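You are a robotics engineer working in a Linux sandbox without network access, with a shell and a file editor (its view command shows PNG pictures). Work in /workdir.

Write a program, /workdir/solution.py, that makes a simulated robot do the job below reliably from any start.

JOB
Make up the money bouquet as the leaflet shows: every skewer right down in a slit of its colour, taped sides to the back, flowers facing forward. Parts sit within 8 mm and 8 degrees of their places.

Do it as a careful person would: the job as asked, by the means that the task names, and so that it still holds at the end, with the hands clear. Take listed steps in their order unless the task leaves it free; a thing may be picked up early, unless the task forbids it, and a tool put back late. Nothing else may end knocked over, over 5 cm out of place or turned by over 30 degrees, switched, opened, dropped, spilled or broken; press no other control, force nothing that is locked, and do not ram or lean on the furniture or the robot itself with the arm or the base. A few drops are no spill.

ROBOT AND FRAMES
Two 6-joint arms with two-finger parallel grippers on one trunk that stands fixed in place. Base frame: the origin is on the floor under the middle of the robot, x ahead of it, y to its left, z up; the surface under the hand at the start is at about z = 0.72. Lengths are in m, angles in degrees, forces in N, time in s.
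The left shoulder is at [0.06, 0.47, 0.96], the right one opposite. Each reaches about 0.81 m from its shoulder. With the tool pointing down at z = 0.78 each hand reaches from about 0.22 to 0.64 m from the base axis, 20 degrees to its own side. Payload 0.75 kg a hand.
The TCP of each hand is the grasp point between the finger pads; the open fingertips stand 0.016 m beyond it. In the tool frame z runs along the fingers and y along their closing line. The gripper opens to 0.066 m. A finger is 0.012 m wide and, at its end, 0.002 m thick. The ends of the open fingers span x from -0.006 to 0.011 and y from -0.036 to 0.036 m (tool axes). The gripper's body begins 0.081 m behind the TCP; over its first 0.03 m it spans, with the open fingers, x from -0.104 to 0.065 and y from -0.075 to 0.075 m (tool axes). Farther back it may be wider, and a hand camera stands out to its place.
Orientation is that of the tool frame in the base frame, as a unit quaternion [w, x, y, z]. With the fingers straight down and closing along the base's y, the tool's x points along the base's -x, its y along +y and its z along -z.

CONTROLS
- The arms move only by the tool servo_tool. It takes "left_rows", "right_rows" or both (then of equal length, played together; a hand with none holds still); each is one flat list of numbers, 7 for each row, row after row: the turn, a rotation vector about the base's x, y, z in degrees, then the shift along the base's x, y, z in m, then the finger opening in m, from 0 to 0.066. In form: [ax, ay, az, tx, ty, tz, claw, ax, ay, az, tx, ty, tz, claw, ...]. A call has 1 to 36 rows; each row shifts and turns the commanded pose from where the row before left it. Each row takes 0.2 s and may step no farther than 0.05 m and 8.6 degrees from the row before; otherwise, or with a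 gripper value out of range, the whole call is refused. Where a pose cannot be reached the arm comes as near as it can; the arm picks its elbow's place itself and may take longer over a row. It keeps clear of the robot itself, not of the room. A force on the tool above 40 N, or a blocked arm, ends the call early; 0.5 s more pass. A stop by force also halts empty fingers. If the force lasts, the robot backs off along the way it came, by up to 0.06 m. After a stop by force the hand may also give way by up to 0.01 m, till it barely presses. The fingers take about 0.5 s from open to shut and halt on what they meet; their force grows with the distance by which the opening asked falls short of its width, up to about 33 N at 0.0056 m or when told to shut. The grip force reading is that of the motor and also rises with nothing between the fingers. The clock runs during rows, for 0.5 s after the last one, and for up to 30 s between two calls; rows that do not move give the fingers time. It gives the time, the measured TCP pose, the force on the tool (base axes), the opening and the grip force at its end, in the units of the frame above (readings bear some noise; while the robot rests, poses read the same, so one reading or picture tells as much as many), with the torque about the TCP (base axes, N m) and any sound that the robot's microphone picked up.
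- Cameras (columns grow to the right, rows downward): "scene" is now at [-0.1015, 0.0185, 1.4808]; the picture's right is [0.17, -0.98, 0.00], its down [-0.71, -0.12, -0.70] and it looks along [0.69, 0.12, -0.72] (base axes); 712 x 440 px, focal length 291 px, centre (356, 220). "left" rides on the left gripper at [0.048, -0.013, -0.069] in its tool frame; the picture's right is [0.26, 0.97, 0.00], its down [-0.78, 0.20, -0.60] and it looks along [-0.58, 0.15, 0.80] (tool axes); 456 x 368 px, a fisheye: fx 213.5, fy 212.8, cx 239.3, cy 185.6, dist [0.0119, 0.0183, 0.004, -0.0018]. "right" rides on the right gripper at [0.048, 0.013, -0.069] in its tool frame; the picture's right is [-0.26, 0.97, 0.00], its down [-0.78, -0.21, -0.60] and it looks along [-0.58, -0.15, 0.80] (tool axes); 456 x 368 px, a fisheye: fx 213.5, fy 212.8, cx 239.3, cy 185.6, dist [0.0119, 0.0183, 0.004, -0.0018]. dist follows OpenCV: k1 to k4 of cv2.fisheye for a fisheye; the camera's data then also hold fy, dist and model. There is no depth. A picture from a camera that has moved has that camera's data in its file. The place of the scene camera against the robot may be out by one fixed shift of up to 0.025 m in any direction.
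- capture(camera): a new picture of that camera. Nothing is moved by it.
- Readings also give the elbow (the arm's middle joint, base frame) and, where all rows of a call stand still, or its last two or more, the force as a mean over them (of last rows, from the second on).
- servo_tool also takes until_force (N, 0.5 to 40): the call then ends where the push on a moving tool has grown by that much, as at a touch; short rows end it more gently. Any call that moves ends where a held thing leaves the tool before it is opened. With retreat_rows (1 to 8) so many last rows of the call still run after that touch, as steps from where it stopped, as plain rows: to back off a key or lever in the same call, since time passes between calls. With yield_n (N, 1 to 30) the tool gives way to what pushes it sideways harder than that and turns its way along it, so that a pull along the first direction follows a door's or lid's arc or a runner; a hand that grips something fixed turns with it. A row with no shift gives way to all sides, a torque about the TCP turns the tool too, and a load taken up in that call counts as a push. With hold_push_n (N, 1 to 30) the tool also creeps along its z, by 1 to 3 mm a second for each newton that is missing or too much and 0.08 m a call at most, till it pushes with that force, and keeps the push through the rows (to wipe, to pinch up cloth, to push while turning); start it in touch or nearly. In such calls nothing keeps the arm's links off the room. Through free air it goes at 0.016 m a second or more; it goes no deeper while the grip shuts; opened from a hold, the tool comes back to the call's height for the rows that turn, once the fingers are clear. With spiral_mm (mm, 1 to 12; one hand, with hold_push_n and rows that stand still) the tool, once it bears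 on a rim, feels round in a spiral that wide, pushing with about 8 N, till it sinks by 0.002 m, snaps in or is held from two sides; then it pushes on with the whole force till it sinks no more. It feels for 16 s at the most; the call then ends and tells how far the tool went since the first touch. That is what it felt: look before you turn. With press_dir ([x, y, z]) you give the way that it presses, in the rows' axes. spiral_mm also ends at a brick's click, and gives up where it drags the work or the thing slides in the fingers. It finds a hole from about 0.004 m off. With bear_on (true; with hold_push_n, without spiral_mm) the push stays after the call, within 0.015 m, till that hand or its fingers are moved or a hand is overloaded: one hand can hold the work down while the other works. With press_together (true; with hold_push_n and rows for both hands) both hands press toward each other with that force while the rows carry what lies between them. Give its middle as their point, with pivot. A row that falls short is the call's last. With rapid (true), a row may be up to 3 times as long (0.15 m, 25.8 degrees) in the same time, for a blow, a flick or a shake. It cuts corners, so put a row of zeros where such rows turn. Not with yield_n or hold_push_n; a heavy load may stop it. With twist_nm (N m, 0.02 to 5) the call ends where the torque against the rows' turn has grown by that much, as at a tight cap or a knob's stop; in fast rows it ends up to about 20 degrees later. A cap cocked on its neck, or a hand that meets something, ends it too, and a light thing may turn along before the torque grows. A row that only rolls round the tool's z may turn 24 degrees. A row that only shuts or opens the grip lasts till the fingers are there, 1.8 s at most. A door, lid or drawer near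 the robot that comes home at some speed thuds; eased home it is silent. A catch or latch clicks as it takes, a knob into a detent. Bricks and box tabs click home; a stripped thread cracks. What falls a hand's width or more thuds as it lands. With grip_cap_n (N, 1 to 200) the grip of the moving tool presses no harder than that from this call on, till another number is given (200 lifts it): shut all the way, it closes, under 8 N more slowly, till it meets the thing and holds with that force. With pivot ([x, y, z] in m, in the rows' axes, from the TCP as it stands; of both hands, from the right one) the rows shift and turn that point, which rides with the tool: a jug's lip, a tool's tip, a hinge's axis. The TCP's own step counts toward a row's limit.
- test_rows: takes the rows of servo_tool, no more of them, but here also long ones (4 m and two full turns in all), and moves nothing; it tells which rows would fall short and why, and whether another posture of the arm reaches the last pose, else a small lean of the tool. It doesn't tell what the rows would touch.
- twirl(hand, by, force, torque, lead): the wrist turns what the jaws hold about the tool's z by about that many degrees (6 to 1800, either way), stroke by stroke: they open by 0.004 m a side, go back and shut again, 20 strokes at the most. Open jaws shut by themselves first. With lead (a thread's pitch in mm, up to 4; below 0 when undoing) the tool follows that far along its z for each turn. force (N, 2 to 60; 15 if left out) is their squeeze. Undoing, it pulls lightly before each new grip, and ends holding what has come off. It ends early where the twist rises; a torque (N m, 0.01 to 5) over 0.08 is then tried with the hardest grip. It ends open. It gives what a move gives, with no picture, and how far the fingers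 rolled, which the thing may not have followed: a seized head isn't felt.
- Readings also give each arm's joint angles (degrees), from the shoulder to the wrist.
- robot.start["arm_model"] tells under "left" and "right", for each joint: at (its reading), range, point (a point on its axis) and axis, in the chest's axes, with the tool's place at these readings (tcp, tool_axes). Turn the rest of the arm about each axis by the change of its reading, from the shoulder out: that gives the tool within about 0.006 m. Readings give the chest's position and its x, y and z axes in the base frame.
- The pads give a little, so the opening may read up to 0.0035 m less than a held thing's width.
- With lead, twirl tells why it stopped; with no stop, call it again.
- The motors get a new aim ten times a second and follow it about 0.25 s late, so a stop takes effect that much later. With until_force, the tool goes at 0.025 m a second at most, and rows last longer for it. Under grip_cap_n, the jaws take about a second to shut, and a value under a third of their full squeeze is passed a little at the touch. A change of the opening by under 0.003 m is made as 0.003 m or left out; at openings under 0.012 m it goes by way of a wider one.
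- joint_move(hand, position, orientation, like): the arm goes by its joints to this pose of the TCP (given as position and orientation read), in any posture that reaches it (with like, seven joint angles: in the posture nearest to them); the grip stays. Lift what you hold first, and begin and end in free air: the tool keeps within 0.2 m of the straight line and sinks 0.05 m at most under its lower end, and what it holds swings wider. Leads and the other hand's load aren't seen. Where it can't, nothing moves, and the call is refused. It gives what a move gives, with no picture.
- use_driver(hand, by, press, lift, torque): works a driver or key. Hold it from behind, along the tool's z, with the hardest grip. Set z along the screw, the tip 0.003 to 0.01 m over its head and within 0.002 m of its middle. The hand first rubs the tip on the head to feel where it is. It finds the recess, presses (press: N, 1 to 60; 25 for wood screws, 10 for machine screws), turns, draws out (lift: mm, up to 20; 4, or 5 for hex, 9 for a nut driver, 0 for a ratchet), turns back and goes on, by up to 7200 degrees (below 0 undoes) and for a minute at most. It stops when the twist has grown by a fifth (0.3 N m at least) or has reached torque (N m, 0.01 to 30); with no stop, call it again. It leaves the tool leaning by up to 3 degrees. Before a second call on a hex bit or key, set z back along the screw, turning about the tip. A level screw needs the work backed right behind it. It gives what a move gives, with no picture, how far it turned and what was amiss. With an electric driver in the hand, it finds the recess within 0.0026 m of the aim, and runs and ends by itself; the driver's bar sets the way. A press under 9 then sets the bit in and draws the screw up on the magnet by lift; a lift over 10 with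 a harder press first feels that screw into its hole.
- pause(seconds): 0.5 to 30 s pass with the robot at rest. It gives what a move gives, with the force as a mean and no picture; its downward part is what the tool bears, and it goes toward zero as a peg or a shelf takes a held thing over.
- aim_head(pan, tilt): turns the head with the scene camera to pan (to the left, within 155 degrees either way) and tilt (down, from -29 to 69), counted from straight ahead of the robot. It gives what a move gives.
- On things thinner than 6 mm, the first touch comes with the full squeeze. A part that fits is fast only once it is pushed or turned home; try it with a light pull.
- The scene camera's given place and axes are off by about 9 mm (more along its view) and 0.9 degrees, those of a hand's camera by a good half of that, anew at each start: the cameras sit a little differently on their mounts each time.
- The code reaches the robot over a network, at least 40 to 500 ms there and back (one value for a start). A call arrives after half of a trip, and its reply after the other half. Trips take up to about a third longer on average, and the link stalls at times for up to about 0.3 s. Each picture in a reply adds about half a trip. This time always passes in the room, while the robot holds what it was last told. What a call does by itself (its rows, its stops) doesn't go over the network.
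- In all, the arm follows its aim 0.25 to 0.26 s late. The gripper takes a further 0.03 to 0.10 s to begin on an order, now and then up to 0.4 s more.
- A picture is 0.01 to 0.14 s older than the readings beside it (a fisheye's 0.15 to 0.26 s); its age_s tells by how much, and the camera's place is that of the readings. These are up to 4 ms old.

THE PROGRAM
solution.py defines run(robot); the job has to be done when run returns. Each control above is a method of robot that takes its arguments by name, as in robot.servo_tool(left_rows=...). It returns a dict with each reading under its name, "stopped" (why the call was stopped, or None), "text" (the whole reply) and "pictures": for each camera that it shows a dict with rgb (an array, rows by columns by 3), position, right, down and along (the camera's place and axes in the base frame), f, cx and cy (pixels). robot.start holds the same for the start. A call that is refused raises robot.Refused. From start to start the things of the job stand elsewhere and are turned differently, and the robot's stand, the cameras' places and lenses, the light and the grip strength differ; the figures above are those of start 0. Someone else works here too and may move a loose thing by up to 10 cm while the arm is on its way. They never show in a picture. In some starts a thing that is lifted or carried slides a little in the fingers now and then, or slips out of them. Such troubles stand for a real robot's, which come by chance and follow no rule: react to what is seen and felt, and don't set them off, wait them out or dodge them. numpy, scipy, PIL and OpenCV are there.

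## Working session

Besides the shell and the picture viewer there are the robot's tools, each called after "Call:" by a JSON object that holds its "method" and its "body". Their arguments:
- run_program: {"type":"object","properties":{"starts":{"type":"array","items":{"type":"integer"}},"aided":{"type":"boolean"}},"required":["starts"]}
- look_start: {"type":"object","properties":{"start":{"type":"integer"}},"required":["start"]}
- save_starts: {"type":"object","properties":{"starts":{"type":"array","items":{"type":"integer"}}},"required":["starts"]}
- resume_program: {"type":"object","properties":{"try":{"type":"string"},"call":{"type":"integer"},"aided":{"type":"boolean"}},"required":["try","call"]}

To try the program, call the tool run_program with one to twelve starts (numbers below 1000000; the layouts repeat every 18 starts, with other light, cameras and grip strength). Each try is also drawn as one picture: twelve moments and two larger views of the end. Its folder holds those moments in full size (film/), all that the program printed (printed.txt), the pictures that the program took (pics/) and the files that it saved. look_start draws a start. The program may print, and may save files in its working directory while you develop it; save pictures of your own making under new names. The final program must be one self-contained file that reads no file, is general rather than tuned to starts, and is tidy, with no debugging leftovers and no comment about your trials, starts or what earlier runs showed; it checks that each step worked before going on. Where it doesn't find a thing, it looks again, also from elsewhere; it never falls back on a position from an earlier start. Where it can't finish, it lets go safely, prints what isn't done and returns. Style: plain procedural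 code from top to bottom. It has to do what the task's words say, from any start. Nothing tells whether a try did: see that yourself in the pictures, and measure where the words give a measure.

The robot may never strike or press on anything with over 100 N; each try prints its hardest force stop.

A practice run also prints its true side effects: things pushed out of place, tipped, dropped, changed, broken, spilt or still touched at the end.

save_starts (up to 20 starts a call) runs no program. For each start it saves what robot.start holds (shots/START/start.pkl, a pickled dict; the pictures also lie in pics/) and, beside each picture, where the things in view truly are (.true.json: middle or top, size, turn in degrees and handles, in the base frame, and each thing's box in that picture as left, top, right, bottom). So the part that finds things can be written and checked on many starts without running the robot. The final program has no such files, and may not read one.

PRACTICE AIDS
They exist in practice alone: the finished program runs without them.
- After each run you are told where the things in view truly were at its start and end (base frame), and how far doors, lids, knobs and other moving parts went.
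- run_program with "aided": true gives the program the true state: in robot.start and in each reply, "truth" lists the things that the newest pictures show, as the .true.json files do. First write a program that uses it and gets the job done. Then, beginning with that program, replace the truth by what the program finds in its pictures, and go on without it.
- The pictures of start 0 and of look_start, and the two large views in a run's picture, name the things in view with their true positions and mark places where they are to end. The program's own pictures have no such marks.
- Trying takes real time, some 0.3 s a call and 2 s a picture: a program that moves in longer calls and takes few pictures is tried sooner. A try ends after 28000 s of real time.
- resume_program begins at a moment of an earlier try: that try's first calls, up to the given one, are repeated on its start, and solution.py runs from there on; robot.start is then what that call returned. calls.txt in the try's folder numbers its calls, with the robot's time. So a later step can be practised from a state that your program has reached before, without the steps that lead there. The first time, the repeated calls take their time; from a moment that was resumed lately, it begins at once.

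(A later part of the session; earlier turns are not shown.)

```bash
cd /workdir; cat src/i_handle.py src/j_job.py
```

```text
# ---------------------------------------------------------------- handling

GENTLE_GRIP, LIGHT_GRIP = 15, 6


def touch_down(hand):
    """Lower the fingertips till they rest lightly on what is under them."""
    height = tool(hand)[2, 3]
    for count in range(1, 8):
        creep(hand, UP * -0.002)
        if tool(hand)[2, 3] > height - 0.002 * count + 0.005:
            return


def close_on(part, hand, grasp, lightly=False):
    """Come up to a part and take hold of it; gives the part's pose in the tool's frame."""
    T = squared_up(part, grasp) @ grasp['G']
    heading, short = approach(grasp, T), 0.005 * (grasp['style'] == 'tips')
    if (not glide(hand, shifted(T, -0.028 * heading))
            or norm(home_in(hand, shifted(T, -short * heading), heading, (0.022, 0.014, 0.006))) > 0.005):
        raise Trouble('the hand met something')
    if grasp['style'] == 'poke':
        return inverse(tool(hand)) @ raised(pose_of(part), POKE_GAP)
    if short:
        touch_down(hand)
    before, soft = squared_up(part, grasp), by_body(grasp) and KINDS[part['kind']][4] > 0.01
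    grip(hand, 0.0, grip_cap_n=LIGHT_GRIP if lightly else GENTLE_GRIP if soft else 200)
    if grip(hand, 0.0) < (0.003 if soft else -1 if by_body(grasp) else 0.0015):
        raise Trouble('the fingers closed on nothing')
    # The pads square the part up and centre it between them.
    hold = inverse(tool(hand)) @ before
    squared = nudge([*np.cross(hold[:3, :3] @ grasp['G'][:3, 1], (0, 1, 0)), 0, 0, 0])[:3, :3] @ hold[:3, :3]
    spot = apply(grasp['G'], (0, 0, 0.007))
    return frame(squared, apply(hold, spot) * (1, 0, 1) - squared @ spot)


def by_body(grasp):
    return grasp['style'] == 'face'


def let_go(hand, opening, by):
    """Open the fingers and draw them back."""
    grip(hand, opening, grip_cap_n=200)
    for share in (1, 0.5):
        path = straight(hand, joints(hand), backed(tool(hand), by * share))
        if path:
            follow(hand, path, 0.012, learn=0.3)
            return


def take(part, hand, grasp, lightly=False):
    """Take hold of a part that stands or lies."""
    part['tried'].append(grasp)
    grip(hand, grasp['claw'], grip_cap_n=200)
    way = way_to(part, hand, grasp, surroundings(without=part))
    if not way:
        raise Trouble('the grasp is out of reach')
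    travel(hand, way[1])
    if not part['sunk'] and in_view(part, hand) and not glance(part, hand):
        raise Trouble('it is no longer where it was')
    try:
        part.update(hold=close_on(part, hand, grasp, lightly), hand=hand, last_hand=hand, grasp=grasp)
    except Trouble:
        let_go(hand, grasp['claw'], 0.04)
        raise


# Tilts and twists, in degrees, that free a jammed skewer, and the force along it meanwhile.
SHAKES = [(0, 0, 0), (0, 0, 0), (0, 1.5, 3), (0, -1.5, -3), (2, 0, 0), (-2, 0, 0), (0, 3, -3), (0, -3, 3)]
SHAKE_FORCE = 5


def slide(part, mouth, goal):
    """Move a held part along a slit till its point is at height goal over the mouth, or it jams; gives the height."""
    hand, shakes, stalled = part['hand'], list(SHAKES), False
    height = apply(inverse(mouth), pose_of(part)[:3, 3])[2]
    sign = np.sign(goal - height)
    while shakes and (goal - height) * sign > 0.0015:
        step = sign * 0.003 if stalled else np.clip(goal - height, -0.009, 0.013)
        aim = mouth @ nudge([*np.radians(shakes[0]), 0, 0, 0]) @ frame(p=(0, 0, height + step))
        path = straight(hand, joints(hand), aim @ inverse(part['hold']))
        if path:
            follow(hand, path, 0.005, learn=0, force=stalled * sign * SHAKE_FORCE * mouth[:3, 2])
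        before, height = height, apply(inverse(mouth), pose_of(part)[:3, 3])[2]
        stalled = (height - before) * sign < 0.002
        if stalled:
            shakes = shakes[1:] if abs(goal - height) > 0.0065 else []
    return height


def ease_off(hand):
    """Stop pushing."""
    follow(hand, [joints(hand)], learn=0)


def pick_up(part, hand, grasp):
    take(part, hand, grasp)
    mouth, depth = raised(pose_of(part), part['sunk']), part['sunk']
    if not depth:
        glide(hand, shifted(tool(hand), first_move(part)), 0.006, learn=0)
    elif slide(part, mouth, 0.018) < 0.005:
        slide(part, mouth, -depth)
        ease_off(hand)
        part['hand'] = None
        let_go(hand, grasp['claw'], 0.04)
        raise Trouble('the skewer sticks in the rack')
    part['sunk'] = 0


def as_held(part):
    return dict(part['grasp'], G=inverse(part['hold']), real=True)


def measure_held(part, by_plate=False):
    """Measure how a part sits in the hand; a part that is gone is forgotten."""
    hand = part['hand']
    if examine(part, OTHER[hand], 0.005, 0.06, by_plate):
        return
    still_gripped = by_body(part['grasp']) or W['reply'][hand + '_opening'] > 0.0015
    if still_gripped and (find_in_hand(part) or find_in_hand(part)):
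        raise Trouble('it has moved in the fingers')
    forget(part)
    raise Trouble('it is no longer in the hand')


def pass_on(part, takes):
    """Pass a part to the other hand, which is to take it by this grasp."""
    giver, taker = part['hand'], OTHER[part['hand']]
    place = meeting(part, giver, as_held(part), takes)
    if not place:
        raise Trouble('no place to pass it on')
    park(taker)
    travel(giver, place[2])
    grip(taker, takes['claw'], grip_cap_n=200)
    measure_held(part)
    T = pose_of(part) @ takes['G']
    way = manage(taker, [backed(T, 0.06), T], surroundings(without=part), takes['claw'], 0.01)
    if not way or hands_apart(giver, as_held(part), takes) < 0.002:
        raise Trouble('the grasp is out of reach')
    travel(taker, way[1])
    try:
        hold, opening = close_on(part, taker, takes), part['grasp']['claw']
    except Trouble:
        let_go(taker, takes['claw'], 0.06)
        raise
    part.update(hand=taker, last_hand=taker, hold=hold, grasp=takes)
    let_go(giver, opening, 0.06)
    park(giver)


def tip_in(slit, part):
    """The skewer's point in the slit's frame."""
    return (inverse(slit_frame(slit)) @ pose_of(part))[:3, 3]


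def over(part, slit, spot):
    """The tool's pose that holds a skewer parallel to a slit, with its point at this spot of the slit's frame."""
    return slit_frame(slit) @ frame(p=spot) @ inverse(part['hold'])


def line_up(part, slit, aim):
    """Bring the point close over a slit's mouth and measure it there against the marks; False if it is not seen."""
    hand = part['hand']
    glide(hand, over(part, slit, (*aim, 0.02)))
    home_in(hand, over(part, slit, (*aim, 0.009)), -slit_frame(slit)[:3, 2], (0.005,), part['hold'][:3, 3], 0.0015)
    return examine(part, OTHER[hand], 0.002, 0.025, by_plate=True, fine=0.0007)


def peck(part, slit, aim):
    """Lower the point into the mouth under a light push, each time that it is well centred; False if it stays outside."""
    hand, S, lag = part['hand'], slit_frame(slit), 0
    tip = tip_in(slit, part)
    for count in range(16):
        miss = aim - tip[:2]
        if lag or tip[2] < 0.005 and (abs(miss) < np.array([0.0007, 0.0009]) * (1 + 0.1 * count)).all():
            step = np.r_[0.5 * miss * (tip[2] > 0), -0.003]
        else:
            step = np.r_[0.7 * miss, np.clip(0.0035 - tip[2], -0.003, 0.002 * (tip[2] < 0.002))]
        if not lag:
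            note_trim(hand)
            pressed_from = tip[:2]
        creep(hand, S[:3, :3] @ step, part['hold'][:3, 3], rotvec(S[:3, :3] @ pose_of(part)[:3, :3].T) * 0.7 * (count == 0))
        before, tip = tip, tip_in(slit, part)
        if lag or step[2] == -0.003 and tip[2] < 0.002:
            lag = max(lag + tip[2] - before[2] + 0.003, 1e-6)
        if tip[2] < -0.006 or lag > (0.0055 if norm(tip[:2] - pressed_from) > 0.0018 else 0.012):
            break
    return tip[2] < -0.0045


def gone_in(part, slit):
    """Push a skewer on that seems to have found its slit; whether it is really in."""
    hold = part['hold']
    depth = -slide(part, slit_frame(slit), -0.017)
    if depth < 0.0095:
        return False
    part.update(sunk=depth, slit=slit, pose=raised(slit_frame(slit), -depth))
    if by_body(part['grasp']):
        # A body may have turned in the fingers instead.
        ease_off(part['hand'])
        seen = examine(part, OTHER[part['hand']], 0.003, 0.04, by_plate=True, fine=0.0015) and runs_into(slit, pose_of(part))
        part['hold'] = hold
        return seen
    return True


def push(part, depth):
    """Push a held part down its slit, as far as depth or till it stops; then ease off and let go."""
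    hand, S = part['hand'], slit_frame(part['slit'])
    if by_body(part['grasp']):
        grip(hand, 0.0, grip_cap_n=LIGHT_GRIP)
    depth = min(-slide(part, S, -depth - 0.003 * (depth > SLIT_DEPTH)), SLIT_DEPTH)
    ease_off(hand)
    part.update(pose=raised(S, -depth), hand=None, sunk=depth)
    let_go(hand, loose(part['kind'], part['grasp']), 0.05)


ASIDE = np.array([(0, 0), (0, 0), (0, 0), (1.5, 0), (-1.5, 0), (0, 2), (0, -2), (0, 0)]) / 1000


def put_in(part, slit):
    """Put a held part into a slit, with the other hand's camera looking on."""
    hand, S = part['hand'], slit_frame(slit)
    way = way_in(part, slit, hand, as_held(part), surroundings(without=part))
    park(OTHER[hand])
    travel(hand, way[1])
    grip(OTHER[hand], 0.04, grip_cap_n=200)
    W['bound_for'][hand] = [solve(hand, over(part, slit, (0, 0, -way[2])), np.sign(way[1][4]))]
    measure_held(part, by_plate=True)
    for aside in ASIDE:
        way = way_in(part, slit, hand, as_held(part), surroundings(without=part))
        if not way:
            raise Trouble('the slit is out of reach')
        # A leaning slit's mouth is wider on the side that it leans to.
        aim = aside + (0, 0.0016 * np.sin(np.radians(SLITS[slit][4])))
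        try:
            seen = line_up(part, slit, aim)
            entered = seen and peck(part, slit, aim) and gone_in(part, slit)
        except Trouble:
            if part['hand'] and tip_in(slit, part)[2] < 0.02:
                slide(part, S, 0.025)
                part.update(sunk=0, slit=None)
            raise
        doubtful = part['sunk'] or not seen
        # A skewer that cannot be drawn back is in the slit after all.
        if entered or slide(part, S, 0.025 if doubtful else 0.016) < 0.005:
            part.update(sunk=max(-tip_in(slit, part)[2], 0.001), slit=slit)
            push(part, way[2])
            return
        part.update(sunk=0, slit=None)
        if doubtful:
            measure_held(part, by_plate=True)
    raise Trouble('the skewer does not find its slit')


def press_home(part):
    """Push a part on that is not right down, by a light grip or from on top."""
    ways = ways_to(part)
    if not ways:
        raise Trouble('it cannot be reached to press it home')
    _, hand, grasp = min(ways, key=lambda way: way[0] + 7 * way[2]['height'])
    park(OTHER[hand])
    take(part, hand, grasp, lightly=True)
    push(part, SLIT_DEPTH + 0.002)


def put_down(part):
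    """Let go of a held part as low over a free spot of the table as the arm can bring it."""
    hand, claw, options = part['hand'], part['grasp']['claw'], []
    scene, load = surroundings(hand, without=part), load_of(hand)
    balls = np.vstack([load, hand_balls(hand, claw)])
    for _ in range(1500):
        R = aimed(*RANDOM.uniform((-90, 30, -180), (90, 90, 180)))
        middle, lowest = R @ load[:, :3].mean(0), (balls[:, :3] @ R[2] - balls[:, 3]).min()
        spot = apply(W['plate'], (*RANDOM.uniform((-0.18, -0.15), (-0.11, 0.15)), 0.008 - TABLE_DROP))
        q = posture(hand, frame(R, spot - (*middle[:2], lowest)), RANDOM.choice((1, -1)))
        if q is not None and clearance(hand, q, scene, claw, load)[0] > 0.006:
            options.append((middle[2] - lowest, q))
    if not options:
        raise Trouble('there is no room to put it down')
    park(OTHER[hand])
    travel(hand, min(options, key=first)[1])
    forget(part)
    let_go(hand, claw, 0.06)


# ---------------------------------------------------------------- the job

def kind_for(slit):
    return next(kind for kind in KINDS if KINDS[kind][0] == SLITS[slit][0])


def part_for(slit):
    """The part that is in a slit, else the one that is held for it, else the foremost free one of its colour."""
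    parts = [part for part in W['parts'] if part['kind'] == kind_for(slit) and part['slit'] in (slit, None)]
    return min(parts, key=lambda part: (part['slit'] is None, not part['hand'], len(part['tried']) // 3, part['pose'][0, 3]),
               default=None)


def fetch(part, slit):
    """Measure a free part and pick it up in the way that suits its slit."""
    hand = hand_for(part['pose'][:3, 3])
    park(OTHER[hand])
    grip(hand, 0.04, grip_cap_n=200)
    if not examine(part, hand, *((0.006, 0.03) if part['sunk'] else (0.005, 0.08))):
        forget(part)
        raise Trouble('it is not where it was')
    pick = best_pick(part, slit)
    if not pick:
        part['tried'] += W['grasps'][part['kind']][:3]
        raise Trouble('there is no way to pick it up')
    park(OTHER[pick[1]])
    pick_up(part, pick[1], pick[2][0])


def carry_on(part, slit):
    """Put a held part into its slit, or pass it on if another grasp is better for that."""
    routes = onward(part, slit, part['hand'], as_held(part), 12)
    chain = next((chain for _, chain in routes if workable(part, part['hand'], chain)), None)
    if chain is None:
        raise Trouble('there is no way into the slit')
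    if chain[1:]:
        pass_on(part, chain[1])
    else:
        put_in(part, slit)


def is_home(part):
    """Whether a part is seen to be right down in its slit."""
    hand = part['last_hand']
    park(OTHER[hand])
    grip(hand, 0.04, grip_cap_n=200)
    eyes = []
    for _ in range(5):
        depth = seen_depth(part, hand, eyes)
        if depth is not None:
            part['sunk'] = depth
            return depth > SLIT_DEPTH - 0.003
    forget(part)
    raise Trouble('it is not seen in its slit')


def fill(slit):
    """Get a part of the slit's colour right down into it; False if that does not work out."""
    troubles = 0
    for _ in range(30):
        part, W['bound_for'] = part_for(slit), {hand: [] for hand in HANDS}
        try:
            if part is None:
                search(kind_for(slit), [])
            elif part['hand']:
                carry_on(part, slit)
            elif part['slit'] is None:
                fetch(part, slit)
            elif is_home(part):
                return True
            else:
                press_home(part)
        except Trouble as trouble:
            print('%s slit: %s' % (SLITS[slit][0], trouble))
            troubles += 1
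            if troubles > 7:
                break
    return False


def free_hands():
    """Put down what is still held and take both hands away; False if that does not work out."""
    try:
        for part in filter(None, map(held, HANDS)):
            put_down(part)
        for hand in HANDS:
            park(hand)
    except Trouble as trouble:
        print('hands: %s' % trouble)
    return not any(map(held, HANDS))


def prepare():
    """Raise the hands, find the plate, calibrate the arms on it and find the parts."""
    for hand in HANDS:
        by_joints(hand, joints(hand))
        follow(hand, [joints(hand) - (0, 0.22, 0, 0, 0, 0)], learn=0)
        grip(hand, 0.04)
    W['plate'] = find_plate()
    survey(learn_the_arms())


def run(robot):
    wake(robot)
    W['grasps'] = {kind: stick_grasps(kind) + face_grasps(kind) for kind in KINDS}
    undone = list(range(len(SLITS)))
    try:
        prepare()
        for slit in list(undone):
            if fill(slit) or free_hands() and fill(slit):
                undone.remove(slit)
            elif not free_hands():
                break
    except (Trouble, robot.Refused) as trouble:
        print('stopped: %s' % trouble)
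    if 'plate' in W:
        free_hands()
    print('not done: the slits in ' + ', '.join(SLITS[slit][0] for slit in undone) if undone else 'the bouquet is made up')
```

```bash
cd /workdir; ls dev; cat dev/lib.py; cat dev/mk.sh; cat dev/y5.py; cat dev/y1.py
```

```text
bad.py
cal.pkl
cal2.pkl
cals.py
cam.py
dbg.py
dp.py
dv.py
e1.py
e2.py
e3.py
ed.py
finds.py
keep.sh
kin.py
lg.sh
lib.py
lv.py
mk.sh
mont.py
mv.py
p0.pkl
p1.pkl
p2.pkl
plate.npy
pv.py
rim.npy
s1.py
s2.py
s3.py
s4.py
s5.py
s6.py
slib.py
st.py
state.py
stops.py
sum.py
sv.py
sv2.py
t1.py
t10.py
t11.py
t2.py
t3.py
t4.py
t5.py
t6.py
t7.py
t8.py
t9.py
tr.py
u1.py
u10.py
u11.py
u12.py
u2.py
u3.py
u4.py
u5.py
u6.py
u7.py
u8.py
u9.py
v1.py
v2.py
v2b.py
v3.py
v4.py
v5.py
v6.py
v7.py
v8.py
v9.py
views.pkl
w1.py
w10.py
w11.py
w12.py
w13.py
w14.py
w2.py
w3.py
w4.py
w5.py
w6.py
w7.py
w8.py
w9.py
x1.py
x2.py
x3.py
x4.py
x5.py
x6.py
x7.py
x8.py
x9.py
xlib.py
y1.py
y2.py
y3.py
y4.py
y5.py
z1.py
zoom.py
import sys,glob,json,pickle,time,os
_src=''.join(open(f).read() for f in sorted(glob.glob('/workdir/src/*.py')))
open('/tmp/all_src.py','w').write(_src)
exec(compile(_src,'/tmp/all_src.py','exec'))
from PIL import Image
np.set_printoptions(precision=2,suppress=True,linewidth=200)
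def load(path):
    path=path.replace('.png','').replace('.json','')
    c=json.load(open(path+'.json')); c={k:(np.array(v) if isinstance(v,list) else v) for k,v in c.items()}
    c['rgb']=np.array(Image.open(path+'.png').convert('RGB')); c['image']=c['rgb'].astype(np.float32); c['camera']=given_camera(c); c['file']=path; return c
def show(im,scale=1,out='/workdir/pics/z.png'):
    im=np.clip(im,0,255).astype(np.uint8)
    if scale!=1: im=cv2.resize(im,None,fx=scale,fy=scale,interpolation=cv2.INTER_CUBIC)
    Image.fromarray(im).save(out)
def tile(ims,cols):
    h=max(i.shape[0] for i in ims); w=max(i.shape[1] for i in ims); M=np.zeros((h*((len(ims)+cols-1)//cols),w*cols,3),np.uint8)
    for k,i in enumerate(ims):
        i=np.clip(i,0,255); i=np.dstack([i]*3) if i.ndim==2 else i
        M[(k//cols)*h:(k//cols)*h+i.shape[0],(k%cols)*w:(k%cols)*w+i.shape[1]]=i
    return M
def dots(im,uv,col,scale=1,r=1):
    for u in np.reshape(uv,(-1,2)):
        if np.all(abs(u)<3000): cv2.circle(im,tuple(np.round(((u+0.5)*scale-0.5)*16).astype(int)),r*16,col,-1,cv2.LINE_AA,4)
def big(pic,scale): return cv2.resize(pic['rgb'],None,fx=scale,fy=scale,interpolation=cv2.INTER_CUBIC)
def runlog(run):
    """(pic file, last reply) pairs from an xlib log"""
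    L=pickle.load(open(f'/workdir/runs/{run}/log.pkl','rb')); files=[f for f in sorted(glob.glob(f'/workdir/runs/{run}/pics/*.png')) if '/000_' not in f]
    out=[]; last=None
    for t,r in L:
        if t=='move': last=r
        if t.startswith('cap'): out.append((files[len(out)],last))
    return out
def fresh(start):
    s=pickle.load(open(f'/workdir/shots/{start}/start.pkl','rb'))
    W.update(offset={h:np.zeros(6) for h in HANDS},mount_error={h:np.zeros(6) for h in HANDS},views=[],last_seen={},shadows={},bound_for={h:[] for h in HANDS},mount={h:inverse(forward(h,read_joints(s,h)))@given_camera(s['pictures'][h]) for h in HANDS})
    return s
def recpics(run):
    """pictures of a dbg run, with calibrated cameras and both tool poses"""
    run=(glob.glob(f'/workdir/runs/{run}') or glob.glob(f'/workdir/runs/{run}*'))[0]; REC,w=pickle.load(open(run+'/rec.pkl','rb')); W.update(w); W.setdefault('unexplored',[])
    files=[f for f in sorted(glob.glob(run.replace('/runs/','/keep/')+'/*.png') or glob.glob(run+'/pics/*.png'),key=lambda f:int(f.split('/')[-1].split('_')[0])) if '/000_' not in f]; out=[]
    for f,r in zip(files,[r for r in REC if r[0]=='pic']):
        p=load(f); p['name']=r[1]; p['tools']=r[3]; p['extra']=r[4]
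        if r[2] is not None: p['camera']=r[2]
        elif r[1] in HANDS: p['camera']=r[3][r[1]]@camera_in_tool(r[1])
        p['open']=unhidden(p,r[3],r[4]['claws']) if r[1] in HANDS else np.ones(p['image'].shape[:2],np.float32)
        out.append(p)
    return out
def rectify(p,T,xr,yr,cell,tick=0.02):
    """plane z=0 of frame T; columns x, rows -y"""
    X,Y=np.meshgrid(np.arange(*xr,cell),np.arange(yr[1],yr[0],-cell)); im=sample(p['image'],project(p,apply(T,np.dstack([X,Y,0*X])))); im=np.ascontiguousarray((255*(np.clip(im,0,255)/255)**0.6).astype(np.uint8)); ov=im.copy()
    for x in np.arange(np.ceil(xr[0]/tick)*tick,xr[1],tick): u=int(round((x-xr[0])/cell)); cv2.line(ov,(u,0),(u,9999),(255,255,0) if abs(x)<1e-6 else (0,255,255),1); cv2.putText(im,'%d'%round(x*1000),(u+1,10),0,0.35,(255,0,0)); cv2.putText(ov,'%d'%round(x*1000),(u+1,10),0,0.35,(255,0,0))
    for y in np.arange(np.ceil(yr[0]/tick)*tick,yr[1],tick): v=int(round((yr[1]-y)/cell)); cv2.line(ov,(0,v),(9999,v),(255,255,0) if abs(y)<1e-6 else (0,255,255),1); cv2.putText(im,'%d'%round(y*1000),(1,v-1),0,0.35,(255,0,0)); cv2.putText(ov,'%d'%round(y*1000),(1,v-1),0,0.35,(255,0,0))
    return cv2.addWeighted(im,0.7,ov,0.3,0)
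NAMES={'banknote':'note','yellow w':'wafers','green cr':'crackers','purple sweet on':'sweet','black ow':'owl','blue gre':'greeting','red silk':'red daisy','orange s':'orange daisy'}
def truths(start):
    seen={}
    for f in glob.glob(f'/workdir/shots/{start}/pics/*.true.json'):
        t=json.load(open(f))
        for x in (t if isinstance(t,list) else t['things']): seen[x['name'],tuple(x['centre'])]=x
    return list(seen.values())
def true_part(t):
    kind=next((v for k,v in NAMES.items() if t['name'].startswith(k)),None)
    if not kind: return None
    _,L,b,w,th=KINDS[kind]
    R=spin(2,t['yaw']+90)@spin(1,-t['tilt'] if t['tilt']>30 else 0)
    return dict(kind=kind,hand=None,slit=None,tried=[],sunk=RACK_DEPTH*(t['tilt']<30),pose=frame(R,t['centre'])@frame(p=(th/2-0.0015,0,-L/2)))
def true_world(start):
    s=fresh(start); T=truths(start); f=next((t['centre'] for t in T if t['name'].startswith('wrapped')),None) or np.array(min((t['centre'] for t in T if 'note' in t['name']),key=first))+(0.193,-0.235,0)
    W['plate']=frame(p=(f[0]-0.049,f[1],0.8)); W['parts']=sorted([p for p in map(true_part,T) if p],key=lambda p:p['pose'][0,3]); P=W['plate']
    W['racks']=[box(P,(-0.162,-0.32,-0.1),(0.12,-0.205,-0.045)),box(P,(-0.162,0.215,-0.1),(0.12,0.3,-0.045))]; W['unexplored']=[box(P,(-0.25,0.37,-0.1),(0.3,1,0.06))]
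    W['motors']={h:read_joints(s,h) for h in HANDS}; W['reply']=s; return s
def gname(g):
    G=g['G']; z=G[:3,2]
    if g['style']=='rim': return 'rim(%s,k%.0f,p%.0f,%s)'%('face' if z[0]>0 else 'back',np.degrees(np.arctan(G[2,1]/G[1,1])),np.degrees(np.arcsin(np.clip(np.hypot(z[1],z[2]),0,1))*-np.sign(z[2])),'u' if G[2,0]<0 else 'f')
    return '%s(s%.0f,%s%.0f,%s)'%(g['style'],g['height']*1000,'p' if g['style']!='face' else 'a',np.degrees(np.arctan2(-z[2],z[0] if g['style']!='face' else z[1])),'u' if G[2,0]<0 else 'f')+skname(g)
def skname(g): return '' if 'skew' not in g else '<%.0f,%.0f>'%tuple(np.degrees(rotvec(g['skew'][:3,:3]))[[0,2]])

def true_parts(P):
    """true parts at the start, in the calibrated frame"""
    tr={}
    for p in P[::-1]:
        for t in p['extra'].get('truth') or []:
            if 'carton' not in t['name']: tr[t['name'],tuple(np.round(t['centre'],2)) if 'note' in t['name'] else 0]=t
    foot=[t for t in tr.values() if t['name'].startswith('wrapped')][0]['centre']; off=W['plate'][:3,3]-(foot[0]-0.049,foot[1],0.797)
    parts=[q for q in map(true_part,tr.values()) if q]
    for q in parts: q['pose']=shifted(q['pose'],off)
    return parts

def grasps(k): return stick_grasps(k)+face_grasps(k)

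def state_at(run,i,first_pic=None):
    """the world as at picture i, with the examine that ended there applied"""
    P=recpics(run); REC,w=pickle.load(open('/workdir/runs/%s/rec.pkl'%run,'rb')); e=P[i]['extra']
    W.update(parts=e['parts'],motors=e['motors'],plate=e['plate'],reply={h+'_opening':e['claws'][h] for h in HANDS},shadows={},bound_for={h:[] for h in HANDS}); W.pop('routes',None)
    W['grasps']={k:grasps(k) for k in KINDS}
    F=[r for r in REC if r[0]=='find' and (first_pic or i)<=r[1]<=i]; kind,G=F[-1][4],F[-1][3]
    part=min((q for q in e['parts'] if q['kind']==kind),key=lambda q:norm(pose_of(q)[:3,3]-G[:3,3]))
    set_pose(part,fit_stick(kind,G,[(r[2][:3,3],r[8]) for r in F if r[8]],F[-1][6]/3,F[-1][7]/3)[0])
    return part
#!/bin/bash
cd /workdir; cat src/*.py dev/dbg.py "$@" > solution.py; python3 -m py_compile solution.py
LIMIT=3600
DROP={}
_play=play
def play(hand,commands,claw=None,rest=1,**o):
    part=held(hand)
    if part and not part['sunk'] and 'rows' in DROP and len(commands)>2:
        if DROP['rows']<len(commands):
            n=max(DROP.pop('rows'),1); _play(hand,commands[:n],claw,0,**o)
            T=inverse(W['plate'])@pose_of(part); log('DROP',part['kind'],gname(part['grasp']),'tip',T[:3,3]*1000,'top',apply(T,(0,0,KINDS[part['kind']][1]))*1000)
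            _play(hand,[],0.04,6); lose(part)
        DROP['rows']-=len(commands)
    return _play(hand,commands,claw,rest,**o)
class Next(Exception): pass
_search=search
GONE=[]
def data_search(kind,pictures):
    last=np.r_[W['last_seen'][kind][:2],W['plate'][2,3]-0.03]; hand=hand_for(last); park(OTHER[hand]); park(hand); picture('scene'); tr=list(LAST['truth'] or [])
    pics=views_of(last,hand,5,0.22,0.35,0.07); log('FAR',[p['index'] for p in pics])
    for r in REC[::-1]:
        if r[0]=='pic':
            if r[1]=='scene': break
            tr+=r[4]['truth'] or []
    known=[apply(pose_of(p),middle(p['kind'])) for p in W['parts'] if p['kind']==kind]+GONE
    tr=[t for t in tr if kind_of(t)==kind and all(norm(t['centre']+frame_off()-k)>0.015 for k in known)]
    if not tr: log('LANDED nowhere'); raise Next()
    t=tr[0]; c=t['centre']+frame_off(); GONE.append(c); log('LANDED',kind,(c-W['plate'][:3,3])*1000,t['tilt'],t['yaw'])
    if c[2]>0.7:
        W['shadows'][len(GONE)]=[box(frame(p=c),(-0.04,-0.04,-0.02),(0.04,0.04,0.01))]
        hand=hand_for(c); park(OTHER[hand]); pics=views_of(c+UP*0.03,hand,4,0.17,0.28,0.05); log('NEAR',[p['index'] for p in pics])
    raise Next()
def experiment(robot):
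    global search
    wake(robot); W['grasps'] = {kind: stick_grasps(kind) + face_grasps(kind) for kind in KINDS}
    prepare(); search=data_search; rng=np.random.default_rng(int(W['plate'][0,3]*1e7))
    for slit in range(10):
        DROP.clear()
        if rng.random()<0.6: DROP['rows']=int(rng.uniform(3,65))
        try: fill(slit)
        except Next: pass
    free_hands()
LIMIT=4500
def experiment(robot):
    real_run(robot)
    picture('scene')
```

```bash
cd /workdir; for s in 52 53 54 55 56 57 58 59 60; do echo == $s; grep -E "DROP|FAR|LANDED|NEAR" runs/038_start$s/log.txt | cut -c1-110; done
```

```text
== 52
DROP note front(s72,p40,u) tip [37.1  1.3  5.5] top [ 92.9   2.3 245.1]
DROP note face(s226,a135,f) tip [-116.9   43.9   19.5] top [-200.3  188.5  200.2]
FAR [76, 77, 78, 79, 80]
LANDED note [-7. 59. 30.] 75 -12.0
NEAR [81, 82, 83, 84]
FAR [86, 87, 88, 89, 90]
LANDED note [-178.  120.  -75.] 90 27.0
NEAR [91, 92, 93, 94]
DROP crackers face(s134,a75,f) tip [-56.5 -23.1  84.8] top [-179.5  -74.9  185.2]
FAR [115, 116, 117, 118, 119]
LANDED crackers [-157.    9.  -75.] 86 -113.0
NEAR [120, 121, 122, 123]
DROP owl face(s125,a105,u) tip [-26.2 -15.5   6. ] top [-71.1 -48.7 139.8]
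FAR []
LANDED owl [-46. -38.  52.] 31 -83.0
NEAR [145, 146, 147, 148]
DROP greeting face(s112,a60,f) tip [ -67.4 -146.8   92.7] top [ -77.8 -123.3  222.2]
FAR [152, 153, 154, 155, 156]
LANDED greeting [-130. -106.  -75.] 90 -156.0
NEAR [157, 158, 159, 160]
== 53
DROP note front(s64,p25,u) tip [36.1  0.9  7.7] top [ 89.6  -0.  247.8]
DROP note edge(s22,p-140,u) tip [-193.   173.6  173.7] top [-21.8  18.3  89.3]
FAR [134, 135, 136, 137, 138]
LANDED note [55.  0. 88.] 13 -90.0
NEAR [139, 140, 141, 142]
FAR [144, 145, 146, 147, 148]
LANDED note [54. 85. 57.] 63 -37.0
NEAR [149, 150, 151, 152]
DROP crackers face(s134,a30,f) tip [ -65.9 -518.4   21.6] top [ -23.6 -460.7  172.4]
FAR [178, 179, 180, 181, 182]
LANDED crackers [ -55. -720. -795.] 86 32.0
== 54
DROP note face(s151,a150,u) tip [ -4.8 237.3  95.2] top [ -4.5 234.5 341.2]
FAR [82, 83, 84, 85, 86]
LANDED note [-274.  302. -795.] 90 -88.0
DROP crackers face(s134,a45,u) tip [  11.5 -339.3   95.5] top [  37.  -271.4  245.9]
FAR [99, 100, 101, 102, 103]
LANDED crackers [  51. -318.  -36.] 90 -17.0
NEAR [104, 105, 106, 107]
== 55
DROP note front(s64,p25,u) tip [-85.2 138.3  -0.3] top [-161.5  242.6  209. ]
DROP note front(s54,p25,u) tip [-161.    41.4  -20.7] top [-94.8 130.  199.1]
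FAR [84, 85, 86, 87, 88]
LANDED note [-192.  204.  -75.] 90 24.0
NEAR [89, 90, 91, 92]
FAR [94, 95, 96, 97, 98]
LANDED note [-77. 133. -54.] 84 -39.0
NEAR [99, 100, 101, 102]
DROP wafers face(s156,a60,u) tip [  22.3 -106.8  121.6] top [  -0.2 -221.2  270.4]
FAR [106, 107, 108, 109, 110]
LANDED wafers [ 10. -80.  36.] 75 158.0
NEAR [111, 112, 113, 114]
DROP crackers face(s134,a30,f) tip [-36.1 -35.4 164.1] top [-143.5 -131.   249.2]
FAR [118, 119, 120, 121, 122]
LANDED crackers [-140.  -77.  -71.] 91 -56.0
NEAR [123, 124, 125, 126]
DROP greeting front(s57,p35,u) tip [-139.3  -36.8   31.3] top [-115.1  -11.8  158.6]
FAR [149, 150, 151, 152, 153]
LANDED greeting [-127.  -34.  -66.] 80 47.0
NEAR [154, 155, 156, 157]
== 56
DROP note front(s49,p35,u) tip [13.  51.4 23.1] top [ 48.6 182.4 228.3]
FAR [92, 93, 94, 95, 96]
LANDED note [ 40. 454. -53.] 90 14.0
NEAR []
DROP sweet face(s152,a30,f) tip [  -2.  -155.8   95.3] top [ -97.4 -275.7  199. ]
FAR [119, 120, 121, 122, 123]
LANDED sweet [  91. -264.  -36.] 90 81.0
NEAR [124, 125, 126, 127]
DROP greeting front(s57,p35,u) tip [-144.2  -67.5   45.2] top [-129.8  -95.5  173.4]
FAR [141, 142, 143, 144, 145]
LANDED greeting [-167.  -91.  -75.] 90 -77.0
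NEAR [146, 147, 148, 149]
== 57
DROP note face(s226,a75,u) tip [-175.6  193.7   22.2] top [-146.2  184.8  266.3]
DROP note face(s226,a105,f) tip [-112.7  -12.5  168.2] top [-223.7  186.7  260.3]
DROP note face(s226,a150,u) tip [ 90.7 291.3   7. ] top [ 79.1 288.5 252.8]
FAR [75, 76, 77, 78, 79]
LANDED note [-136.  160.  -71.] 87 66.0
NEAR [80, 81, 82, 83]
FAR [85, 86, 87, 88, 89]
LANDED note [-113.  139.  -55.] 80 172.0
NEAR [90, 91, 92, 93]
FAR [95, 96, 97, 98, 99]
LANDED note [-39. 333. -52.] 96 -110.0
NEAR [100, 101, 102, 103]
DROP sweet face(s152,a60,u) tip [  23.1 -221.7   99.6] top [  17.1 -223.1  284.5]
FAR [129, 130, 131, 132, 133]
LANDED sweet [  -0. -233.  -35.] 90 118.0
NEAR [134, 135, 136, 137]
== 58
DROP note face(s189,a-0,u) tip [-187.8  -66.8   37.3] top [-110.5   35.4  247.3]
FAR [81, 82, 83, 84, 85]
LANDED note [-99.  40. -50.] 97 -27.0
NEAR [86, 87, 88, 89]
DROP sweet face(s152,a60,u) tip [ -36.8 -119.8   90.2] top [   3.4 -200.5  251.8]
FAR [111, 112, 113, 114, 115]
LANDED sweet [-42. -64.  19.] 97 110.0
NEAR [116, 117, 118, 119]
DROP greeting front(s57,p35,u) tip [-138.9   99.9   70.9] top [-91.8  62.3 188.3]
FAR [132, 133, 134, 135, 136]
LANDED greeting [-69. 144. -68.] 89 -55.0
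NEAR [137, 138, 139, 140]
== 59
DROP note face(s226,a75,f) tip [ 4.1 21.4 90.8] top [-176.    34.1  257.9]
DROP note face(s151,a-0,u) tip [-126.8  141.    -8. ] top [-118.4  181.1  234.6]
FAR [74, 75, 76, 77, 78]
LANDED note [-156.   14.  -38.] 117 72.0
NEAR [79, 80, 81, 82]
FAR [84, 85, 86, 87, 88]
LANDED note [-11. 285. -34.] 110 23.0
NEAR [89, 90, 91, 92]
DROP crackers face(s134,a45,u) tip [-128.3 -182.3   40.1] top [ -50.4 -130.1  178.3]
FAR [105, 106, 107, 108, 109]
LANDED crackers [-197. -208.  -68.] 89 -41.0
NEAR [110, 111, 112, 113]
DROP sweet front(s70,p15,u) tip [ -8.4 -46.   23.4] top [  -5.8 -111.   196.6]
FAR []
LANDED sweet [  23. -107.   45.] 62 -134.0
NEAR [121, 122, 123, 124]
== 60
DROP note face(s226,a75,u) tip [ 2.5  5.3 68.3] top [-171.2   64.   232.3]
DROP note front(s54,p25,u) tip [-16.  -11.4  46.6] top [ 27.1 -29.  288.1]
FAR []
LANDED note [-158.   41.  -46.] 111 68.0
NEAR [78, 79, 80, 81]
FAR []
LANDED note [-15. -92.  36.] 73 -173.0
NEAR [83, 84, 85, 86]
DROP wafers edge(s18,p-40,u) tip [-109.9   65.1  189.6] top [ 42.5 -28.5 250.8]
FAR []
LANDED wafers [-60.  29.  23.] 102 -113.0
NEAR [92, 93, 94, 95]
FAR []
LANDED owl [-35. -27.  36.] 23 -86.0
NEAR [139, 140, 141, 142]
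FAR [183, 184, 185, 186, 187]
LANDED greeting [-205. -378.  289.] 9 146.0
NEAR [188, 189, 190, 191]
```

```bash
cd /workdir; cat dev/pv.py; cat dev/dbg.py | head -150; python3 dev/pv.py 038_start55 1 83 84 85 86 87 88
```

```text
"""pv.py RUN scale i j k..: pictures with the believed parts/slits drawn in"""
exec(open('/workdir/dev/lib.py').read())
P=recpics(sys.argv[1]); sc=float(sys.argv[2]); ims=[]
run=(glob.glob(f'/workdir/runs/{sys.argv[1]}') or glob.glob(f'/workdir/runs/{sys.argv[1]}*'))[0]; REC,w=pickle.load(open(run+'/rec.pkl','rb')); cams={r[1]:r[2] for r in REC if r[0]=='find'}
for i in map(int,sys.argv[3:]):
    p=P[i]; p['camera']=cams.get(i,p['camera']); im=big(p,sc); im=np.ascontiguousarray((255*(im/255)**0.75).astype(np.uint8)); e=p['extra']
    if e.get('plate') is not None: dots(im,project(p,apply(e['plate'],[(x/1000,y/1000,0) for _,x,y,_,_ in SLITS])),(255,255,255),sc)
    for q in e['parts'] or []:
        T=p['tools'][q['hand']]@q['hold'] if q['hand'] else q['pose']; X=apply(T,[(0,0,s) for s in np.arange(0,KINDS[q['kind']][2]+1e-4,0.01)])
        if (X[0]-p['camera'][:3,3])@p['camera'][:3,2]>0: dots(im,project(p,X),(255,0,0) if q['hand'] else (0,255,0),sc)
    cv2.putText(im,str(i)+p['name'][0],(3,16),0,0.6,(255,255,0)); ims.append(im)
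show(tile(ims,min(len(ims),max(1,int(1900/ims[0].shape[1])))))


# ---- development wrappers
import builtins, pickle, time, copy
np.set_printoptions(precision=1, suppress=True, linewidth=200)
LAST={}; T0=time.time(); LIMIT=1e9
LOGF=open('log.txt','w'); REC=[]
def log(*a): builtins.print(*a,file=LOGF,flush=True)
def print(*a): log('!!',*a,'t',W['reply']['time'],'pic',npic()-1,'call',LAST.get('calls'))
def npic(): return sum(r[0]=='pic' for r in REC)
class Enough(Exception): pass
_follow=follow
def follow(hand,path,step=0.03,**o):
    b=joints(hand); ok=_follow(hand,path,step,**o); r=W['reply']
    REC.append(('move',hand,b,path[-1],W['command'][hand],W['motors'][hand],W['way'][hand].copy(),W['offset'][hand].copy(),r[hand+'_force'],r[hand+'_torque'],ok))
    T=forward(hand,path[-1])
    if W.get('verbose',0) or not ok: log('  mv',hand[0],'t',r['time'],'to',T[:3,3]*1000,'err',(tool(hand)[:3,3]-T[:3,3])*1000,np.degrees(rotvec(tool(hand)[:3,:3]@T[:3,:3].T)),'F',r[hand+'_force'],'w',r[hand+'_opening'],'' if ok else 'STOP')
    return ok
_picture=picture
def picture(name):
    p=_picture(name); p['index']=npic()
    REC.append(('pic',name,p['camera'].copy(),{h:tool(h) for h in HANDS},dict(claws={h:W['reply'][h+'_opening'] for h in HANDS},motors={h:W['motors'][h].copy() for h in HANDS},truth=LAST.get('truth'),parts=copy.deepcopy(W.get('parts')),plate=W.get('plate'),time=W['reply']['time'],call=LAST['calls'])))
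    return p
def dump(): pickle.dump((REC,{k:v for k,v in W.items() if k not in('robot','reply','grasps')}),open('rec.pkl','wb'))
class Spy:
    def __init__(s,r): s.r=r; s.start=r.start; s.Refused=r.Refused
    def call(s,k,a):
        if time.time()-T0>LIMIT: raise Enough()
        try: return getattr(s.r,k)(**a)
        except s.Refused as e: log('REFUSED',k,str(e)[:300]); raise
    def __getattr__(s,k):
        def f(**a):
            r=s.call(k,a); LAST['calls']=LAST.get('calls',0)+1
            if k=='capture':
                LAST['truth']=r.get('truth')
                for t in LAST['truth'] or []:
                    if t['name'].startswith('wrapped'): LAST.setdefault('foot',t['centre'])
            if r.get('sound'): log('SOUND',r.get('time'),r['sound'],'call',LAST['calls'])
            if r.get('stopped') or any('out of reach' in x for x in r): log('STOPPED',r.get('time'),k,r.get('stopped'),[r[x] for x in r if 'out of reach' in x],'call',LAST['calls'])
            return r
        return f
real_run=run
def run(robot):
    try: experiment(Spy(robot))
    except Enough: log('time limit')
    except Exception:
        import traceback; log(traceback.format_exc())
    finally: checkpoint('end'); dump()
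NAMES={'banknote':'note','yellow w':'wafers','green cr':'crackers','purple sweet on':'sweet','black ow':'owl','blue gre':'greeting','red silk':'red daisy','orange s':'orange daisy'}
def kind_of(t): return next((v for k,v in NAMES.items() if t['name'].startswith(k) and 'carton' not in t['name']),None)
def frame_off():
    f=LAST.get('foot'); return W['plate'][:3,3]-(f[0]-0.049,f[1],0.797) if f is not None else np.zeros(3)
def middle(kind): _,L,b,w,th=KINDS[kind]; return np.array((0.0012-th/2,0,L/2))
def nearest_truth(part):
    tr=[t for t in (LAST.get('truth') or []) if kind_of(t)==part['kind']]; c=apply(pose_of(part),middle(part['kind']))
    return min(tr,key=lambda t:norm(t['centre']-c),default=None)
def vs_truth(part):
    t=nearest_truth(part); T=pose_of(part)
    if not t: return 'no truth'
    return 'true-est %s tilt %d/%.0f yaw %d'%((t['centre']+frame_off()-apply(T,middle(part['kind'])))*1000,t['tilt'],np.degrees(np.arccos(T[2,2])),t['yaw'])
def true_in_slit(part,slit):
    t=nearest_truth(part)
    return 'TRUE %s tilt %d/%.0f'%((apply(inverse(slit_frame(slit)),t['centre']+frame_off())-middle(part['kind']))*1000,t['tilt'],np.degrees(np.arccos(slit_frame(slit)[2,2]))) if t else ''
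def gname(g):
    G=g['G']; z=G[:3,2]
    if g['style']=='rim': return 'rim(%s,k%.0f,p%.0f,%s)'%('face' if z[0]>0 else 'back',np.degrees(np.arctan(G[2,1]/G[1,1])),np.degrees(np.arcsin(np.clip(np.hypot(z[1],z[2]),0,1))*-np.sign(z[2])),'u' if G[2,0]<0 else 'f')
    return '%s(s%.0f,%s%.0f,%s)'%(g['style'],g['height']*1000,'p' if g['style']!='face' else 'a',np.degrees(np.arctan2(-z[2],z[0] if g['style']!='face' else z[1])),('u' if G[2,0]<0 else 'f')+skname(g))
def skname(g): return '' if 'skew' not in g or g.get('real') else '<%.0f,%.0f>'%tuple(np.degrees(rotvec(g['skew'][:3,:3]))[[0,2]])
def checkpoint(tag=''):
    n=LAST.get('calls',0); REC.append(('check',n,copy.deepcopy({k:v for k,v in W.items() if k not in('robot','reply','grasps')}),copy.deepcopy(LAST.get('foot')))); log('CHECK',n,tag,'t',W['reply']['time'],'real %.0f cpu %.0f'%(time.time()-T0,time.process_time()),'pic',npic())
def wrap(name,after=None,before=None):
    f=globals()[name]
    def g(*a,**k):
        if before: before(*a,**k)
        r=f(*a,**k)
        if after: after(r,*a,**k)
        return r
    globals()[name]=g
wrap('find_stick',lambda r,pic,T,kind,span,reach,swing: REC.append(('find',pic['index'],pic['camera'].copy(),T.copy(),kind,span,reach,swing,r)) or FITS.append('' if r else '%dx'%pic['index']))
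FITS=[]
def after_fit(r,kind,T,s,*a):
    d=gap(T,r[0]); LAST['fit']='rot %s tip %s sd %.1f %.1f %s'%(np.degrees(d[:2]),d[3:]*1000,r[1]*1000,r[2]*1000,''.join(str(len(ways)) for _,ways in s))
wrap('fit_stick',after_fit)
def fresh_fit(*a,**k): FITS.clear(); LAST['fit']=''; LAST['p0']=npic()
wrap('examine',lambda r,part,hand,*a,**k: log('  examine',hand[0],r,'pic %d-%d'%(LAST['p0'],npic()-1),*filter(None,FITS),LAST['fit'],vs_truth(part)),fresh_fit)
wrap('glance',lambda r,part,hand,*a,**k: log('  glance',hand[0],r,'pic',npic()-1,LAST['fit'],vs_truth(part)),fresh_fit)
wrap('seen_depth',lambda r,part,hand,eyes: log('  depth',hand[0],r and round(r*1000,1),'pic',npic()-1,LAST['fit'],true_in_slit(part,part['slit'])),fresh_fit)
wrap('grip',lambda r,hand,o,**k: o<0.001 and not k and log('  grip',hand[0],r,W['reply'][hand+'_gripper_force']))
TIPS=[]
wrap('tip_in',lambda r,slit,part: TIPS.append(r*1000))
wrap('peck',lambda r,part,slit,aim: log('  enter',r,*[t-np.r_[aim,0]*1000 for t in TIPS],'call',LAST['calls']),lambda *a: TIPS.clear())
wrap('gone_in',lambda r,part,slit: log('  in_mouth',r,'call',LAST['calls'],true_in_slit(part,slit) if by_body(part['grasp']) and part['sunk'] else ''))
GL=[]
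wrap('follow',lambda r,hand,*a,**k: held(hand) and GL.append(pose_of(held(hand))[:3,3]))
wrap('slide',lambda r,part,mouth,goal: log('  slide to %.0f:'%(goal*1000),*['%.0f'%(apply(inverse(mouth),p)[2]*1000) for p in GL],'aside',apply(inverse(mouth),pose_of(part)[:3,3])[:2]*1000),lambda *a: GL.clear())
wrap('step_aside',None,lambda hand: log('  step_aside',hand[0],'call',LAST['calls']))
wrap('home_in',lambda r,hand,*a,**k: norm(r)>0.002 and log('  home',hand[0],r*1000))
wrap('best_pick',lambda r,part,slit: log(' PICK',part['kind'],r and (r[1],round(float(r[0]),1),' > '.join(map(gname,r[2])))))
wrap('pass_on',None,lambda part,takes: log(' PASS',part['hand'][0],gname(as_held(part)),'>',gname(takes),'call',LAST['calls']))
wrap('put_in',None,lambda part,slit: log(' PUT',part['hand'][0],gname(as_held(part)),'call',LAST['calls']))
wrap('take',None,lambda part,hand,grasp,lightly=False: lightly and log(' PRESS',hand[0],gname(grasp),'call',LAST['calls']))
wrap('find_in_hand',lambda r,part: log('  find_in_hand',r,vs_truth(part)))
wrap('loose_parts',lambda r,pics,kind: log('  loose',kind,len(pics),*['%.2f %s'%(q,(apply(T,(0,0,0.1))-W['plate'][:3,3])*1000) for q,T in r[:2]],'pic',npic()-1))
wrap('settle_pose',lambda r,pics,kind,T: log('  settle',r is not None and ('down' if r[2,0]>0 else 'UP','tape %.2f body %.2f'%(taped_side_seen(pics,kind,r),body_match(kind,r,pics,True)),vs_truth(dict(kind=kind,hand=None,pose=r)))))
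wrap('add_part',lambda r,kind,T,sunk: log('  add',kind,(T[:3,3]-W['plate'][:3,3])*1000))
wrap('survey',lambda r,p: log('racks',*[np.r_[apply(inverse(W['plate']),T[:3,3])-h,apply(inverse(W['plate']),T[:3,3])+h][[0,1,3,4]]*1000 for T,h in W['racks']]),lambda p: log('plate',W['plate'][:3,3]*1000,'off',frame_off()*1000,len(p),'offsets',*[np.degrees(W['offset'][h]) for h in HANDS]))
wrap('fill',lambda r,slit: log('SLIT',slit,'done' if r else 'FAILED'),lambda slit: checkpoint('slit %d'%slit))
_by=by_joints
def by_joints(hand,q):
    b=joints(hand); t=W['reply']['time']; ok=_by(hand,q)
    if not ok or abs(joints(hand)-q).max()>0.04: log('  jm',hand[0],ok,'%.1fs'%(W['reply']['time']-t),np.degrees(q-b),'err',np.degrees(joints(hand)-q),W['reply']['stopped'])
    return ok
```

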